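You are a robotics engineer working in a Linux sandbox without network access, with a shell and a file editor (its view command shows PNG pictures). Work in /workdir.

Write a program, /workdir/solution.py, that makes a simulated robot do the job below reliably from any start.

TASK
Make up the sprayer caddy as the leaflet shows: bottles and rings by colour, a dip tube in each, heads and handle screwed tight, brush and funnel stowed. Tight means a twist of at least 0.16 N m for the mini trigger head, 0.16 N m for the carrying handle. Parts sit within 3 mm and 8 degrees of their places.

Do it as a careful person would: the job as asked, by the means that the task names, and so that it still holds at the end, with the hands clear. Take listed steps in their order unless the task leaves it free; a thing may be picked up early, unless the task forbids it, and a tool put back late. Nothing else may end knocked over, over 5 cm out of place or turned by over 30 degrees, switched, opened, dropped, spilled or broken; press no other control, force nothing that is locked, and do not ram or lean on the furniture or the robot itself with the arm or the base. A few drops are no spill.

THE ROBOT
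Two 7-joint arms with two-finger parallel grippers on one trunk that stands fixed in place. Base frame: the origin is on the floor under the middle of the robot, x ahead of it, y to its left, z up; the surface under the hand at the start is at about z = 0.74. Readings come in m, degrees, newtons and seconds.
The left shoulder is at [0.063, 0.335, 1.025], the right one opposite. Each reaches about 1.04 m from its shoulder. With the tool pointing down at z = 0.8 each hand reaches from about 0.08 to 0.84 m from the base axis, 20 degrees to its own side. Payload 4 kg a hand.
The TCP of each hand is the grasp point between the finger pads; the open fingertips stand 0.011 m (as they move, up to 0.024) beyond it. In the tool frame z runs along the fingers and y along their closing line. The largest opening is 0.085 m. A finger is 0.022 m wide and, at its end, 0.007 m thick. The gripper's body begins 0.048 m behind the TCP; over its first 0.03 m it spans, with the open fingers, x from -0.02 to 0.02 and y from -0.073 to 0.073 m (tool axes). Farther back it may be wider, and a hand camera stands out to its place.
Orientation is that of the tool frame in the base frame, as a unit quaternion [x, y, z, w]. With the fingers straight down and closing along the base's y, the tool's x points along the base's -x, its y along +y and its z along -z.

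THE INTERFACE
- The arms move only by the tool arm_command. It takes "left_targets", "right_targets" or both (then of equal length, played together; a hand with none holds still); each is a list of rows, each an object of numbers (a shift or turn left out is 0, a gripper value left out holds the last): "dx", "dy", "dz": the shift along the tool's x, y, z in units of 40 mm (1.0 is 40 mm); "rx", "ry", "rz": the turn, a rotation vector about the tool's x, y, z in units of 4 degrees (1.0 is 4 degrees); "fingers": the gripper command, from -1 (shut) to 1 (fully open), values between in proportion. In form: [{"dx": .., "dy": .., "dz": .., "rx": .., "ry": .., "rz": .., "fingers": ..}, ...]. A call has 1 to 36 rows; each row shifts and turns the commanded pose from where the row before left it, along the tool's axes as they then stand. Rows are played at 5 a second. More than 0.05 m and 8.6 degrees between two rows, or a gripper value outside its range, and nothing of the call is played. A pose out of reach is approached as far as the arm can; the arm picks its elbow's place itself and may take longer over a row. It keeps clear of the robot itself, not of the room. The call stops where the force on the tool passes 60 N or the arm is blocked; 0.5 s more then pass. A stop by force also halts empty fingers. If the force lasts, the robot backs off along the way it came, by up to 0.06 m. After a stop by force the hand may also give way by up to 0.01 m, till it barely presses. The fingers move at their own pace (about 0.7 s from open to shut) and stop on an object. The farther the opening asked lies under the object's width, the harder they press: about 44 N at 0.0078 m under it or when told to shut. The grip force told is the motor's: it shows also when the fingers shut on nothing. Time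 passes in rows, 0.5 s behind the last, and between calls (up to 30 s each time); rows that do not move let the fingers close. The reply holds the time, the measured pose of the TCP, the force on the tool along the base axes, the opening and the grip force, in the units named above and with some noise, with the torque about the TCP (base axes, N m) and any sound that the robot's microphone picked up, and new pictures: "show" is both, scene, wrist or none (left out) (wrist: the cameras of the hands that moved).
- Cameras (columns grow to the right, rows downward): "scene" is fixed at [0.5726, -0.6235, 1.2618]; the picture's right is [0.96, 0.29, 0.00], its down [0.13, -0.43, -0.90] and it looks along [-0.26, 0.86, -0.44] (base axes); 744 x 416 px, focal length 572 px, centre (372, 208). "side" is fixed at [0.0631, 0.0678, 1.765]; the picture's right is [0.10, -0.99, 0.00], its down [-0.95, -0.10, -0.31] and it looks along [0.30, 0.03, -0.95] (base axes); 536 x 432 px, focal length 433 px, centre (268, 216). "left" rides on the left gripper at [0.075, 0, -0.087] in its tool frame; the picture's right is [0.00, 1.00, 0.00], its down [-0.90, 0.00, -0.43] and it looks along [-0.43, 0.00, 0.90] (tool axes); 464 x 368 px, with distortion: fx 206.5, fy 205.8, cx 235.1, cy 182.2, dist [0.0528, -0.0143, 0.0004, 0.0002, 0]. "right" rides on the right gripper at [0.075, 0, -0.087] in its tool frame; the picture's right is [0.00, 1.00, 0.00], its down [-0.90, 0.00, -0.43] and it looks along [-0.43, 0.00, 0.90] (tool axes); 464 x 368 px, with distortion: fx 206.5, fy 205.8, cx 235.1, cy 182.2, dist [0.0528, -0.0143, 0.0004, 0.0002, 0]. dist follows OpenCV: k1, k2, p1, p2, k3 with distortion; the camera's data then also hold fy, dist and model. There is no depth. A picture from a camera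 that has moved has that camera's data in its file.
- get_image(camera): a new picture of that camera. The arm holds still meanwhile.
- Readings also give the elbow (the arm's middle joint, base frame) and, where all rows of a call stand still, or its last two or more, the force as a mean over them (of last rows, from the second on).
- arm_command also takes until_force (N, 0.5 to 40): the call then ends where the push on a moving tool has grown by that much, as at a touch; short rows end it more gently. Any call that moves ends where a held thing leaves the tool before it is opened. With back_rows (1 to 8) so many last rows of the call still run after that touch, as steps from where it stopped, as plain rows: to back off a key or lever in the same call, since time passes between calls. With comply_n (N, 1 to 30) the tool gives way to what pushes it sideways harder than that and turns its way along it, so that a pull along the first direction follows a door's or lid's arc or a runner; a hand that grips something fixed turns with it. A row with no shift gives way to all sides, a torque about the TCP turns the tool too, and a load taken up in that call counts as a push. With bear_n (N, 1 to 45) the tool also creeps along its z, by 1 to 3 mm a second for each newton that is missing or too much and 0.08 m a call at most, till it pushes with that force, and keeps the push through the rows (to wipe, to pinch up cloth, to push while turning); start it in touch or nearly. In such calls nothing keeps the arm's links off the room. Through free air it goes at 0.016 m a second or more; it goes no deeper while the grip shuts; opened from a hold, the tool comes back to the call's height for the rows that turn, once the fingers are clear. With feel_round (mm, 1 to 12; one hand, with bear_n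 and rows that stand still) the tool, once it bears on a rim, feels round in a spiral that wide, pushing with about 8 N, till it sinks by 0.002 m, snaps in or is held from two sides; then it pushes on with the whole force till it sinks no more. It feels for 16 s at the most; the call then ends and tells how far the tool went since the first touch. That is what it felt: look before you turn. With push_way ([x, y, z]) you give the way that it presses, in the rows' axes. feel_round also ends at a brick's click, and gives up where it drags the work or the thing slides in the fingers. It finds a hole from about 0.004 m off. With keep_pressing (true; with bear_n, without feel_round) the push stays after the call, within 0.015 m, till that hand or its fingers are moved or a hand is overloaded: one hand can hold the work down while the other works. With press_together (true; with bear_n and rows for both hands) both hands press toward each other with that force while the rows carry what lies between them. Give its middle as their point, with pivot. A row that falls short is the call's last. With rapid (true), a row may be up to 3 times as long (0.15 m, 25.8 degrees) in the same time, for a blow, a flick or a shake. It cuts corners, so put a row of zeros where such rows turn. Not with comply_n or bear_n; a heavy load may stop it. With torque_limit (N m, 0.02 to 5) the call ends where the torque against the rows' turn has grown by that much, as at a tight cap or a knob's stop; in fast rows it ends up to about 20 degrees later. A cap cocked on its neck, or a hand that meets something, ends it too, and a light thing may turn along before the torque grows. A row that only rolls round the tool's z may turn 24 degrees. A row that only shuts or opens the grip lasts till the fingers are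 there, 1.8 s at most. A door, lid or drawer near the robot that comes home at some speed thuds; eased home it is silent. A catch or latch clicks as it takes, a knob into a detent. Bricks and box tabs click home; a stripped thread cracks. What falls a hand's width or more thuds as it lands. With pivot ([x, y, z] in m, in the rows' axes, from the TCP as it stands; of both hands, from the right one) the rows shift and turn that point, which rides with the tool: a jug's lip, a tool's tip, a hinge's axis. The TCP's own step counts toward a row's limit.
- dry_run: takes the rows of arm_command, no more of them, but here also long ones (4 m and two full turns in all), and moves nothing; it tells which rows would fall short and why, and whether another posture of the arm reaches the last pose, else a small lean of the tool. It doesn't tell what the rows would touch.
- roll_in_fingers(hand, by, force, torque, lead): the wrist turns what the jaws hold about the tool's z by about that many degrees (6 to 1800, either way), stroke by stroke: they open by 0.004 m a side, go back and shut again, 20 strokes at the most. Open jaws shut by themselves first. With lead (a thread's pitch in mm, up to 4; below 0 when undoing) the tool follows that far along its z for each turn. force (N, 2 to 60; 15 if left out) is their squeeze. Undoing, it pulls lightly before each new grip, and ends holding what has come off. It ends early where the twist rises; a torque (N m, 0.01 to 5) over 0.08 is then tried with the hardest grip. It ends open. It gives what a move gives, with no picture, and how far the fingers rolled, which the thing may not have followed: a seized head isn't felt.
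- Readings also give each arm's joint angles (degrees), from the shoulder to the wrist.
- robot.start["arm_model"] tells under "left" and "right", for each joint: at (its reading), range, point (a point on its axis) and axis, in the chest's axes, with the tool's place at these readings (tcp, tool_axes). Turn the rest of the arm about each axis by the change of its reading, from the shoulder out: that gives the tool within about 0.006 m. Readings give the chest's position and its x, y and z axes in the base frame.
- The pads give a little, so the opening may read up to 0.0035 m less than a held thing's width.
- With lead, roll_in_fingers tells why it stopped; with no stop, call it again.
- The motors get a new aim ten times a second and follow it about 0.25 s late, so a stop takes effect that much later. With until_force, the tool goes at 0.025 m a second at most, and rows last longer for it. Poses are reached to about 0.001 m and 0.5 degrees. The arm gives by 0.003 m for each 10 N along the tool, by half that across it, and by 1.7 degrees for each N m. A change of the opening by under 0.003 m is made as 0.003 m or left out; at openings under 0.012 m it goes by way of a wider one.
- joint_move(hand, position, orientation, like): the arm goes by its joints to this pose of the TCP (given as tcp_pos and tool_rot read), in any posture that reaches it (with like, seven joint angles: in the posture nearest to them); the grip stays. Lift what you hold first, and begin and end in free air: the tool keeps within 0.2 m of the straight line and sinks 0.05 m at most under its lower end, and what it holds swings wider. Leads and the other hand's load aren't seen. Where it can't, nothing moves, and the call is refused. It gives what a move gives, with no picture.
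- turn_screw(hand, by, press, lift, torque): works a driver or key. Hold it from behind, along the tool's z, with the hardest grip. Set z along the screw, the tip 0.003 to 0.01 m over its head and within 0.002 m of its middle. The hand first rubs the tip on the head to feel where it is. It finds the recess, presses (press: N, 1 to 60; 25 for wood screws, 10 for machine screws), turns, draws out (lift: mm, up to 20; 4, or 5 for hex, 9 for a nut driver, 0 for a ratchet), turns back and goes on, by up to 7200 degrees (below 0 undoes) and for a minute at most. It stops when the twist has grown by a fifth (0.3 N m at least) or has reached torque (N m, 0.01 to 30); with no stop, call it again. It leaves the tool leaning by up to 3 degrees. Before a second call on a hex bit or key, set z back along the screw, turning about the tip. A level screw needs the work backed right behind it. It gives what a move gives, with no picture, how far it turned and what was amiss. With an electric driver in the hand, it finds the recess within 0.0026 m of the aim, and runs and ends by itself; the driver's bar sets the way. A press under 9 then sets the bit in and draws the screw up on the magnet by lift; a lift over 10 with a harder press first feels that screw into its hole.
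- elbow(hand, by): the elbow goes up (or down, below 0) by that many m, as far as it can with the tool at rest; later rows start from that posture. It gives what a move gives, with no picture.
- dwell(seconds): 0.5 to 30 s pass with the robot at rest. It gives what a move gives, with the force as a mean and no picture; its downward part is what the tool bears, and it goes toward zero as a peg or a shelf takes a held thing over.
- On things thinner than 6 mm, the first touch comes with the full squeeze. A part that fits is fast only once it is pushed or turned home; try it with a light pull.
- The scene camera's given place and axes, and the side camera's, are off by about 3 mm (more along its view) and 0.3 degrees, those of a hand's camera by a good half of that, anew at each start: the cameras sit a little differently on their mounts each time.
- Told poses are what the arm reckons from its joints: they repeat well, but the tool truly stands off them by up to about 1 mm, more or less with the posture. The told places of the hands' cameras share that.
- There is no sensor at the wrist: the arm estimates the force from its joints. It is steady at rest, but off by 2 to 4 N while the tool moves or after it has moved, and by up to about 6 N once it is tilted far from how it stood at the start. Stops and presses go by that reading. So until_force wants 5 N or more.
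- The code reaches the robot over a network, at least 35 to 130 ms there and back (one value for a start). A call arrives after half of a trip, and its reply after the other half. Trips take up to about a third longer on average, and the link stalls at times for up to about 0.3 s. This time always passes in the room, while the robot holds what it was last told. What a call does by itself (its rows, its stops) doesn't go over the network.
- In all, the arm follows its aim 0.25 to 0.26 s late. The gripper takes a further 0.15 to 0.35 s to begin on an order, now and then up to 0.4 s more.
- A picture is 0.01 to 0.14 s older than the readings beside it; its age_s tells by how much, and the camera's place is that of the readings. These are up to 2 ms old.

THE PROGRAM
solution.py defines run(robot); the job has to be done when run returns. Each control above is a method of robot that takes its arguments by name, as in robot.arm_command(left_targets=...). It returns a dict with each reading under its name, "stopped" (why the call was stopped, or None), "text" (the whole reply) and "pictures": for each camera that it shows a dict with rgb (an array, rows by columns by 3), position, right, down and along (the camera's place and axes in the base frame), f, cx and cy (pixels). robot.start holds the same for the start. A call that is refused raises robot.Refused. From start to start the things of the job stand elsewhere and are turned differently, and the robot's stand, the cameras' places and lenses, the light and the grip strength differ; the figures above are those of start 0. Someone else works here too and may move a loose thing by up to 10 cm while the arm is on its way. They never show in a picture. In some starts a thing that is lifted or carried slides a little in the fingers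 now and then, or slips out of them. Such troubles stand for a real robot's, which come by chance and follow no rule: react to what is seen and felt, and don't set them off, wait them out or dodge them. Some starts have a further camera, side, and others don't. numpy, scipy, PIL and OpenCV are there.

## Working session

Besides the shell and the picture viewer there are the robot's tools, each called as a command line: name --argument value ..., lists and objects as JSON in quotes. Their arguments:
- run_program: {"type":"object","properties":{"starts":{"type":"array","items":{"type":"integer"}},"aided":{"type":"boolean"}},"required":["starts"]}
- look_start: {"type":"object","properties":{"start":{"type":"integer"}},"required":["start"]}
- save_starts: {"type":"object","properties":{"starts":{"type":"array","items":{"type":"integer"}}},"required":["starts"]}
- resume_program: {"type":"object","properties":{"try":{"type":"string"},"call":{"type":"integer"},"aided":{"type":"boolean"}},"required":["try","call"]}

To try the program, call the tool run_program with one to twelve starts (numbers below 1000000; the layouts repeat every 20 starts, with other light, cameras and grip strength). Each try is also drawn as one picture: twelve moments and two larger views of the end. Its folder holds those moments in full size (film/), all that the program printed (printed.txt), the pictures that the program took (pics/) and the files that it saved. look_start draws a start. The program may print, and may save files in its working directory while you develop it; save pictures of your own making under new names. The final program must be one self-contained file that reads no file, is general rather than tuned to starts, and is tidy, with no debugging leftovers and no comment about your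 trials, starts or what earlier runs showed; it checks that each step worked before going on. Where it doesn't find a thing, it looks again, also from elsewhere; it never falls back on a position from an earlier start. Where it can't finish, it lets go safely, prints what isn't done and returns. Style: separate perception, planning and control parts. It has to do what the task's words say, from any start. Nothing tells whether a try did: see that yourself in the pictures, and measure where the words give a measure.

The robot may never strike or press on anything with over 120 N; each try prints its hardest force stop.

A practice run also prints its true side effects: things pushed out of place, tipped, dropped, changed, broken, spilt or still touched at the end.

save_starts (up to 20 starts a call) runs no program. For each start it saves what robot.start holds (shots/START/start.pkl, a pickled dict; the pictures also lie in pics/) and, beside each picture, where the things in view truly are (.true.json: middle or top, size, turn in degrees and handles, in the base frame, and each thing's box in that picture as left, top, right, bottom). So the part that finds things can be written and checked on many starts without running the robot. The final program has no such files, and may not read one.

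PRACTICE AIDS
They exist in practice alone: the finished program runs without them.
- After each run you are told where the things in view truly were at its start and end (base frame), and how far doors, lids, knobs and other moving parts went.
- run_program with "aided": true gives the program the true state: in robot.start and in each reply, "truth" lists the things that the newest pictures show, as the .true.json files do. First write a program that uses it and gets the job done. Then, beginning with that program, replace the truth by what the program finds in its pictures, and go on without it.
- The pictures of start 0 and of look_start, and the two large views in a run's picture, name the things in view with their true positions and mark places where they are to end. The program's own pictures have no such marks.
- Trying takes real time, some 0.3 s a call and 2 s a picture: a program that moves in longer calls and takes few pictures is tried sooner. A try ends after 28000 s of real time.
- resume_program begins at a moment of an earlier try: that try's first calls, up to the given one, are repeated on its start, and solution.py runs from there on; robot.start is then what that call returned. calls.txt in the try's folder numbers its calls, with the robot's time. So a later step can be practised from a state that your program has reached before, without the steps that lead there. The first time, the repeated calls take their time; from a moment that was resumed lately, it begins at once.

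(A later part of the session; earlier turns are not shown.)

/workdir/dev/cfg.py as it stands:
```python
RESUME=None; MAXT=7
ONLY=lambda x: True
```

```bash
cd /workdir && wc -l src/*.py dev/h.py dev/cfg.py && cat src/a_geometry.py src/b1_solids.py src/b2_parts.py
```

```text
    97 src/a_geometry.py
   176 src/b1_solids.py
   221 src/b2_parts.py
   290 src/c1_vision.py
   279 src/c2_find.py
   187 src/c3_scene.py
   103 src/d_arm.py
   186 src/e1_space.py
    97 src/e2_grasps.py
   274 src/e3_plan.py
   103 src/f1_body.py
   116 src/f2_moves.py
   248 src/f3_skills.py
   144 src/g_job.py
    95 dev/h.py
     2 dev/cfg.py
  2618 total
"""Makes up the sprayer caddy: bottles, rings, dip tubes, trigger heads, handle, brush and funnel.

The file has these parts: geometry, part models, perception, planning, control and the job itself.
Lengths are in metres and angles in degrees, unless a name or a comment says otherwise.
"""
import itertools
from dataclasses import dataclass, field, replace
from functools import cached_property, lru_cache

import cv2
import numpy as np
from scipy.spatial import ConvexHull, cKDTree
from scipy.spatial.transform import Rotation

# ======================================================================================
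# Geometry
# ======================================================================================

MM = 0.001
X, Y, Z = np.eye(3)
DOWN = np.diag([-1.0, 1.0, -1.0])      # fingers straight down, closing along the base's y


def unit(v):
    v = np.asarray(v, float)
    return v / np.maximum(np.linalg.norm(v, axis=-1, keepdims=True), 1e-12)


def turn(axis, degrees):
    return Rotation.from_rotvec(unit(axis) * np.radians(degrees)).as_matrix()


def pose(position=(0, 0, 0), rotation=np.eye(3)):
    T = np.eye(4)
    T[:3, :3], T[:3, 3] = rotation, position
    return T


def invert(T):
    return pose(-T[:3, :3].T @ T[:3, 3], T[:3, :3].T)


def carry(T, points):
    return np.asarray(points) @ T[:3, :3].T + T[:3, 3]


def shifted(T, shift):
    return pose(T[:3, 3] + shift, T[:3, :3])


def turned(T, axis, degrees, centre):
    R = turn(axis, degrees)
    return pose(centre + R @ (T[:3, 3] - centre), R @ T[:3, :3])


def rotation_vector(R):
    return Rotation.from_matrix(R).as_rotvec()


def angle_between(a, b):
    return np.degrees(np.arccos(np.clip(np.sum(unit(a) * unit(b), axis=-1), -1, 1)))


def turn_between(A, B):
    return np.degrees(np.linalg.norm(rotation_vector(A[:3, :3].T @ B[:3, :3])))


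def gap(A, B):
    return np.linalg.norm(A[:3, 3] - B[:3, 3])


def heading(v):
    return np.degrees(np.arctan2(v[1], v[0]))


def wrap(degrees, period=360):
    return (degrees + period / 2) % period - period / 2


def swing(a, b):
    """The shortest rotation that takes direction a to direction b."""
    axis = np.cross(a, b)
    if np.linalg.norm(axis) < 1e-9:
        axis = np.cross(a, X if abs(unit(a)[0]) < 0.9 else Y)
    return turn(axis, angle_between(a, b))


def orthonormal(R):
    u, _, vt = np.linalg.svd(R)
    return u @ vt


def blend(A, B, share):
    spin = Rotation.from_rotvec(share * rotation_vector(A[:3, :3].T @ B[:3, :3])).as_matrix()
    return pose(A[:3, 3] + share * (B[:3, 3] - A[:3, 3]), A[:3, :3] @ spin)


# ======================================================================================
# Part models: every thing is a union of convex solids, each with a tone (its look)
# ======================================================================================

def box(xs, ys, zs):
    return np.array(list(itertools.product(xs, ys, zs)), float)


def lathe(*profile, sides=24):
    """Circles (radius, height) round the z axis."""
    angles = (np.arange(sides) + 0.5) * 2 * np.pi / sides
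    return np.vstack([np.c_[1.004 * r * np.cos(angles), 1.004 * r * np.sin(angles), np.full(sides, z)]
                      for r, z in profile])


def slab(half_x, half_y, corner, *heights):
    """Rectangles with round corners."""
    angles = np.radians(np.linspace(0, 90, 4))
    quarter = np.c_[half_x - corner + corner * np.cos(angles), half_y - corner + corner * np.sin(angles)]
    return np.array([(sx * x, sy * y, z) for x, y in quarter for sx in (-1, 1) for sy in (-1, 1) for z in heights])


def mirrored(*corners):
    """Corners (x, y, z) together with their images at -y."""
    return np.vstack([corners, np.array(corners) * [1, -1, 1]])


def rounded(points, radius):
    """The solid that a ball sweeps while its centre stays within the points."""
    ball = unit([v for v in itertools.product((-1, 0, 1), repeat=3) if any(v)])
    return (np.asarray(points, float)[:, None] + radius * ball).reshape(-1, 3)


def spread_directions(count):
    z = 1 - (2 * np.arange(count) + 1) / count
    angles = np.arange(count) * np.pi * (3 - np.sqrt(5))
    return np.c_[np.sqrt(1 - z * z) * np.cos(angles), np.sqrt(1 - z * z) * np.sin(angles), z]


class Solid:
    """The convex hull of points given in millimetres."""

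    def __init__(self, points, tone=None):
        self.hull = ConvexHull(np.asarray(points, float) * MM)
        self.tone = tone
        self.corners = self.hull.points[self.hull.vertices]
        _, first = np.unique(np.round(self.hull.equations, 5) + 0.0, axis=0, return_index=True)
        self.planes = self.hull.equations[first]

    def edges(self):
        """Rows of: both ends and the normals of both faces."""
        hull = self.hull
        face, side = np.nonzero(hull.neighbors > np.arange(len(hull.neighbors))[:, None])
        ends = [hull.points[hull.simplices[face, (side + k) % 3]] for k in (1, 2)]
        normals = [hull.equations[face, :3], hull.equations[hull.neighbors[face, side], :3]]
        return np.stack(ends + normals, axis=1)[angle_between(*normals) > 0.5]

    def scatter(self, spacing):
        """Evenly spread surface points, their normals and the area that each stands for."""
        triangles = self.hull.points[self.hull.simplices]
        areas = np.linalg.norm(np.cross(*(triangles[:, 1:] - triangles[:, :1]).transpose(1, 0, 2)), axis=1) / 2
        count = max(12, int(areas.sum() / spacing ** 2))
        random = np.random.default_rng(0)
        faces = random.choice(len(areas), 12 * count, p=areas / areas.sum())
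        points = np.einsum("nk,nkj->nj", random.dirichlet(np.ones(3), len(faces)), triangles[faces])
        chosen, nearest = [], np.ones(len(points))
        for _ in range(count):
            chosen.append(np.argmax(nearest))
            nearest = np.minimum(nearest, np.linalg.norm(points - points[chosen[-1]], axis=1))
        return points[chosen], self.hull.equations[faces[chosen], :3], np.full(count, areas.sum() / count)


class Shape:
    """Solids in one frame. Marks are skins and openings that are seen but do not count as matter."""

    SIGHTS = spread_directions(160)

    def __init__(self, solids, marks=(), spacing=5.0):
        self.solids, self.faces, self.spacing = list(solids), list(solids) + list(marks), spacing * MM
        self.corners = np.vstack([solid.corners for solid in self.solids])
        self.low, self.high = self.corners.min(axis=0), self.corners.max(axis=0)
        self.centre = (self.low + self.high) / 2
        self.radius = np.linalg.norm(self.corners - self.centre, axis=1).max()
        self.planes = np.vstack([solid.planes for solid in self.solids])
        self.firsts = np.cumsum([0] + [len(solid.planes) for solid in self.solids[:-1]])

    def distance(self, points):
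        """A lower bound of the distance to the shape; negative inside."""
        heights = points @ self.planes[:, :3].T + self.planes[:, 3]
        return np.maximum.reduceat(heights, self.firsts, axis=1).min(axis=1)

    def hides(self, eyes, points, slack=0.35 * MM):
        """Whether the shape, made thinner by the slack, lies between the eyes and the points."""
        at_point = points @ self.planes[:, :3].T + self.planes[:, 3] + slack
        at_eye = np.atleast_2d(eyes) @ self.planes[:, :3].T + self.planes[:, 3] + slack
        with np.errstate(divide="ignore", invalid="ignore"):
            crossing = at_eye / (at_eye - at_point)
        enter = np.where(at_eye > 0, np.where(at_point > 0, 2.0, crossing), 0.0)
        leave = np.where((at_eye <= 0) & (at_point > 0), crossing, 1.0)
        return (np.maximum.reduceat(enter, self.firsts, axis=1)
                < np.minimum.reduceat(leave, self.firsts, axis=1)).any(axis=1)

    @cached_property
    def edges(self):
        """All edges, the face that each belongs to and whether it is a sharp one."""
        lists = [face.edges() for face in self.faces]
        edges = np.vstack(lists)
        owners = np.repeat(np.arange(len(lists)), [len(rows) for rows in lists])
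        return edges, owners, angle_between(edges[:, 2], edges[:, 3]) > 55

    @cached_property
    def skin(self):
        """For each tone: points, and the area that each shows to each direction of sight.

        Points with a negative area lie just outside the outline, where the tone should have ended.
        """
        surfaces = {}
        for face in self.faces:
            points, normals, areas = face.scatter(self.spacing)
            keep = np.full(len(points), face.tone is not None)
            for other in self.faces:
                if other is not face:
                    keep &= (points @ other.planes[:, :3].T + other.planes[:, 3]).max(axis=1) > 1e-6
            if keep.any():
                surfaces.setdefault(face.tone, []).append(np.c_[points, normals, areas][keep])
        skin = {}
        for tone, rows in surfaces.items():
            rows = np.vstack(rows)
            count = min(len(rows), int(20 + 100 / len(surfaces)))
            rows = rows[np.searchsorted(np.cumsum(rows[:, 6]), (np.arange(count) + 0.5) * rows[:, 6].sum() / count)]
            points, normals = rows[:, :3], rows[:, 3:6]
            shown = np.array([np.maximum(normals @ sight, 0) * ~self.hides(points + sight, points) for sight in self.SIGHTS])
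            halo = points[::2] + normals[::2] * (1.5 * MM + 0.08 * self.radius)
            beside = np.array([~self.hides(halo + sight, halo - sight, -1 * MM) for sight in self.SIGHTS])
            beside = beside * (shown.sum(axis=1) / (beside.sum(axis=1) + 3))[:, None]
            used = beside.any(axis=0) & (tone not in ("pale", "milky"))
            skin[tone] = np.vstack([points, halo[used]]), np.hstack([shown, -beside[:, used]]) / shown.sum(axis=1).max()
        return skin

    @cached_property
    def probes(self):
        """Points along the edges, dense enough to stand for the shape when it is checked against others."""
        edges = np.vstack([solid.edges() for solid in self.solids])
        points = np.vstack([np.linspace(start, end, 2 + int(np.linalg.norm(end - start) / (4 * MM)))
                            for start, end in edges[:, :2]])
        points = np.vstack([self.corners, points[self.distance(points) > -0.2 * MM]])
        return points[np.unique(np.round(points / (2.5 * MM)), axis=0, return_index=True)[1]]

    def nearest(self, points, limit):
        """The distance to the nearest of the points, or the limit if that is less."""
        reach = max(limit, 0)
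        points = points[np.all((points > self.low - reach) & (points < self.high + reach), axis=1)]
        return min(limit, self.distance(points).min()) if len(points) else limit


@dataclass(eq=False)
class Thing:
    """A shape at a pose: in the base frame or, while a hand holds it, in that hand's tool frame."""
    kind: str
    shape: Shape
    pose: np.ndarray
    colour: str = None
    hand: str = None

    @property
    def centre(self):
        return carry(self.pose, self.shape.centre)

    @property
    def name(self):
        return f"{self.colour} {self.kind}" if self.colour else self.kind

    def at(self, new_pose, hand=None):
        return Thing(self.kind, self.shape, new_pose, self.colour, hand)


POCKETS = dict(green=(50, -50), yellow=(-50, -50), red=(50, 50), blue=(-50, 50))     # in the caddy, mm
BRUSH_HOLE, FUNNEL_HOLE = (0, 66), (0, -64)
PEGS = (-94.5, -31.5, 31.5, 94.5)                                                     # along the peg board, mm
RACK_PLACES = dict(funnel=[(0, 0, 8)], brush=[(50, 0, 8)], tube=[(x, 0, 10) for x in (90, 126, 162, 198)])


def disc(radius, height, tone=None, at=(0, 0)):
    return Solid(lathe((radius, height - 0.1), (radius, height + 0.1)) + [*at, 0], tone)


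def caddy_shape(_):
    top = (34.8, 35.0)
    marks = [disc(6.4, 34.9, "dark", BRUSH_HOLE), disc(5, 34.9, "dark", FUNNEL_HOLE)]
    for colour, (x, y) in POCKETS.items():
        marks += [Solid(box((x - 21.7, x + 21.7), (y - 21.7, y + 21.7), top), "dark"),
                  Solid(box(np.sign(x) * np.array([75, 84.1]), (y - 20, y + 20), top), colour),
                  Solid(box((x - 20, x + 20), np.sign(y) * np.array([75, 84.1]), top), colour)]
    return Shape([Solid(slab(88, 88, 12, 0, 34.9)), Solid(lathe((3.8, 35), (3.8, 50), sides=12))], marks, 9)


def bottle_shape(colour):
    body = np.vstack([slab(19.5, 19.5, 4.5, 0), slab(21, 21, 5, 1.5, 72), lathe((15.3, 77.6))])
    return Shape([Solid(body, "milky"), Solid(lathe((9.7, 77.6), (9.7, 101)), "milky")],
                 [Solid(slab(21.15, 21.15, 5, 35, 66), colour), disc(7.5, 101)], 8)


def ring_shape(colour):
    return Shape([Solid(lathe((16.5, 0), (16.5, 9), sides=32), colour)], [disc(10.5, 0), disc(10.5, 9)], 3.5)


def tube_shape(_):
    return Shape([Solid(lathe((6, 86), (5.8, 97), (5, 98)), "white"), Solid(lathe((10, 84.6), (10, 86)), "white"),
                  Solid(lathe((5.4, 66), (6.2, 72), (6.2, 84.6)), "white"),
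                  Solid(lathe((2.1, 10), (2.1, 66), sides=12), "white"),
                  Solid(lathe((2.8, 0), (4.3, 3), (4.3, 10), sides=16), "blue")], spacing=3.5)


def brush_shape(_):
    return Shape([Solid(lathe((5.9, 0), (5.9, 64)), "teal"), Solid(lathe((7.5, 64), (7.5, 100)))],
                 [disc(7.3, 100, "white")], 4.5)


def funnel_shape(_):
    return Shape([Solid(lathe((4.2, 0), (4.3, 32.4), sides=16), "orange"),
                  Solid(lathe((4.3, 32.4), (22, 54.7), (22, 64), sides=32), "orange")], [disc(20.6, 64, "orange")])


def head_shape(_):
    """The collar's opening is at the origin; the nozzle points along x."""
    body = mirrored((-10.4, 6.5, 28.6), (-12.3, 6.5, 36.8), (-5.3, 6.5, 43.1), (24.5, 6.1, 41.5), (24.5, 6.1, 36.4),
                    (11.5, 6.5, 30))
    nozzle = lathe((5.2, 25), (5.2, 33.5), (4.2, 34.5), sides=16)[:, ::-1] + [0, 0, 38.6]
    trigger = mirrored((17.7, 4.6, 28.2), (24.1, 4.6, 31.5), (30, 4.6, 9.3), (26.4, 4.6, 9.3))
    return Shape([Solid(lathe((13.5, 0), (13.5, 13)), "white"), Solid(lathe((12.1, 13), (12.1, 25.5)), "white"),
                  Solid(rounded(body, 2.7), "white"), Solid(nozzle, "black"), Solid(trigger, "black")],
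                 [disc(10.5, 0)], 4.5)


def handle_shape(_):
    """The foot is at the origin; the bar lies along x."""
    return Shape([Solid(lathe((19, 0), (19, 5), sides=32), "black"), Solid(lathe((9.5, 5), (7, 30)), "black"),
                  Solid(lathe((7, 30), (7, 134)), "black"),
                  Solid(rounded(box((-27.8, 27.8), (-3.9, 3.9), (137, 145.8)), 4.2), "black")], [disc(4.5, 0)], 6)


def rack_shape(_):
    wide = (-25, 25)
    blocks = [box((-26.5, 222), (-35, 35), (0, 8)), box((-26.5, 69.5), wide, (8, 30.5)),
              box((69.5, 222), wide, (85, 94.6)), box((69.5, 77), wide, (8, 85)), box((214.5, 222), wide, (8, 85))]
    return Shape([Solid(block, "wood") for block in blocks], spacing=14)


def board_shape(_):
    pegs = [Solid(lathe((8.7, 10), (8.7, 20), sides=16) + [x, 0, 0], "wood") for x in PEGS]
    return Shape([Solid(box((-119.5, 119.5), (-25, 25), (0, 10)), "wood")] + pegs, spacing=10)


def leaflet_shape(_):
    """The middle of the lower edge is at the origin; the card leans back along x."""
    def patch(corners, proud, tone):
        flat = np.array([(depth, across, up) for across, up in corners for depth in (-proud, 2)], float)
        return Solid(flat @ turn(Y, 27).T + [0, 0, 2], tone)

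    prints = [[(-94, 12), (-163, 12), (-163, 81), (-94, 81)], [(39, 28), (18, 84), (-8, 86), (-33, 50), (-12, 12)],
              [(169, 205), (143, 244), (88, 231), (114, 186)]]
    return Shape([patch(itertools.product((-200, 200), (0, 298)), 0, "pale")],
                 [patch(corners, 0.2, "print") for corners in prints], 20)


def neighbours_shape(_):
    """Room that is left to the next work place, in the rack's frame."""
    return Shape([Solid(box((60, 450), (-300, -70), (0, 125))), Solid(box((330, 600), (-500, -170), (0, 300)))])


def unseen_shape(_):
    """Room that is kept clear of until the table has been looked at."""
    return Shape([Solid(box((200, 700), (-500, 700), (0, 125))), Solid(box((700, 1000), (-500, 700), (0, 300)))])


@dataclass(frozen=True)
class Kind:
    build: callable
    turns: int          # how many turns about its z axis leave it looking the same; 0 for a round thing
    ups: tuple          # its own directions that point up in the ways it comes to rest
    steady: int = 1     # how many of these, from the first on, are fit for setting it down


KINDS = dict(
    unseen=Kind(unseen_shape, 1, (Z,)),
    neighbours=Kind(neighbours_shape, 1, (Z,)),
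    caddy=Kind(caddy_shape, 1, (Z,)),
    rack=Kind(rack_shape, 1, (Z,)),
    board=Kind(board_shape, 2, (Z,)),
    leaflet=Kind(leaflet_shape, 1, (Z,)),
    bottle=Kind(bottle_shape, 4, (Z, X), 2),
    ring=Kind(ring_shape, 0, (Z,)),
    tube=Kind(tube_shape, 0, (unit([1, 0, 0.07]),)),
    brush=Kind(brush_shape, 0, (unit([1, 0, 0.025]), Z, -Z)),
    funnel=Kind(funnel_shape, 0, (unit([1, 0, 0.32]), -Z, Z, unit([1, 0, 0.8]), unit([1, 0, 2])), 2),
    handle=Kind(handle_shape, 2, (Z, unit([0, 1, -0.08])), 2),
    head=Kind(head_shape, 1, (Z, unit([0, 1, -0.1]), unit([0, -1, -0.1]), *spread_directions(28)), 3))


@lru_cache(maxsize=None)
def shape_of(kind, colour=None):
    return KINDS[kind].build(colour)


def make(kind, place, colour=None):
    return Thing(kind, shape_of(kind, colour), place, colour)


@dataclass(frozen=True)
class Fit:
    """How a kind of part goes into its place."""
    height: float           # of its origin over that of the bottle or caddy, when it has been set in
    depth: float            # how far it goes in from the mouth
    thread: float = 0.0     # how much farther a thread draws it down
    slide: float = 0.0      # the last of the way, which it slides by itself where a hand has no room


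FITS = dict(bottle=Fit(6 * MM, 29 * MM), ring=Fit(78 * MM, 23 * MM), tube=Fit(16.6 * MM, 84.5 * MM),
            head=Fit(96 * MM, 19 * MM, 6 * MM), handle=Fit(43 * MM, 7 * MM, 8 * MM),
            funnel=Fit(6 * MM, 29 * MM, slide=10 * MM), brush=Fit(6 * MM, 29 * MM, slide=12 * MM))


@dataclass(eq=False)
class Slot:
    """A place in the made-up caddy."""
    kind: str
    pocket: str = None
    part: Thing = None      # what has been put there
    spin: float = 0.0       # the part's turn against the caddy
    done: bool = False
    failures: int = 0

    @property
    def fit(self):
        return FITS[self.kind]

    @property
    def colour(self):
        return self.pocket if self.kind in ("bottle", "ring") else None

    @property
    def spot(self):
        return np.array(POCKETS.get(self.pocket) or dict(brush=BRUSH_HOLE, funnel=FUNNEL_HOLE).get(self.kind, (0, 0))) * MM

    @property
    def name(self):
        return f"{self.kind} at the {self.pocket} pocket" if self.pocket else self.kind


# The hand, in its tool frame.

WIDEST = 0.085
CAMERA = pose([0.075, 0, -0.0874], turn(Y, -25.45) @ turn(Z, 90))


def fingertip(opening):
    """How far the fingertips stand beyond the TCP; they swing forward as the fingers close."""
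    return np.sqrt(0.0575 ** 2 - (opening / 2 - 0.0057) ** 2) - 0.033


@lru_cache(maxsize=8)
def pads_shape(opening):
    """The finger ends as the hand's own camera sees them."""
    tip, inner = fingertip(opening) / MM, opening / MM / 2 + 0.8
    arc = [(6.2 + 5.2 * np.cos(a), tip - 5.2 + 5.2 * np.sin(a)) for a in np.radians([0, 30, 60, 90])]
    outline = [(side * x, z) for side in (1, -1) for x, z in [(11.4, tip - 37.8)] + arc]
    rubber, plate = (np.array([(x, inner + y, z) for x, z in outline for y in ys]) for ys in ((0, 0.9), (0.9, 6)))
    back = np.array([(x, inner + y, tip - z) for x in (-8.2, 8.2) for y, z in ((6, 7), (12.1, 11), (12.1, 37.8), (6, 37.8))])
    return Shape([Solid(points * [1, side, 1], tone) for side in (1, -1)
                  for points, tone in ((rubber, "dark"), (plate, None), (back, "dark"))])


@lru_cache(maxsize=24)
def hand_shape(opening, whole=True):
    """Fingers, links and palm; the whole hand also has the camera, its fittings and the wrist."""
    tip, inner = fingertip(opening) / MM, opening / MM / 2
    crank = 0.8 * (1 - opening / WIDEST)
    knee = (30.6 + 31.5 * np.cos(crank) + 4.1 * np.sin(crank), -83.5 + 31.5 * np.sin(crank) - 4.1 * np.cos(crank))

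    def link(start, end, radius, half):
        return np.vstack([lathe((radius, -half), (radius, half), sides=8)[:, [2, 0, 1]] + [0, *joint]
                          for joint in (start, end)])

    knuckle, heel = (inner + 8, tip - 44.5), (inner + 25.5, tip - 51)
    finger = [box((-11, 11), (inner, inner + 7.2), (tip - 37.5, tip)),
              np.vstack([box((-8, 8), [inner + 7.2], (tip - 44, tip - 6.5)), box((-8, 8), [inner + 13], (tip - 44, tip - 11))]),
              link(knuckle, heel, 7, 13.5), link(heel, knee, 7, 7), link((30.6, -83.5), knee, 8, 8),
              link((13.2, -77.5), knuckle, 6, 19.5)]
    blocks = [points * [1, side, 1] for points in finger for side in (1, -1)]
    blocks.append(np.vstack([box((-18, 18), (-20, 20), [-48]), box((-30, 30), (-42, 42), (-75, -100))]))
    if whole:
        blocks += [lathe((41, -100), (47, -160), (47, -290), sides=12), box((-57, -30), (-16, 16), (-83, -127)),
                   mirrored((66, 14, -92), (84, 14, -83), (98, 14, -110), (81, 14, -121), (40, 8, -125)),
                   box((40, 92), (-46, 46), (-150, -185))]
    return Shape([Solid(points, "black") for points in blocks])
```

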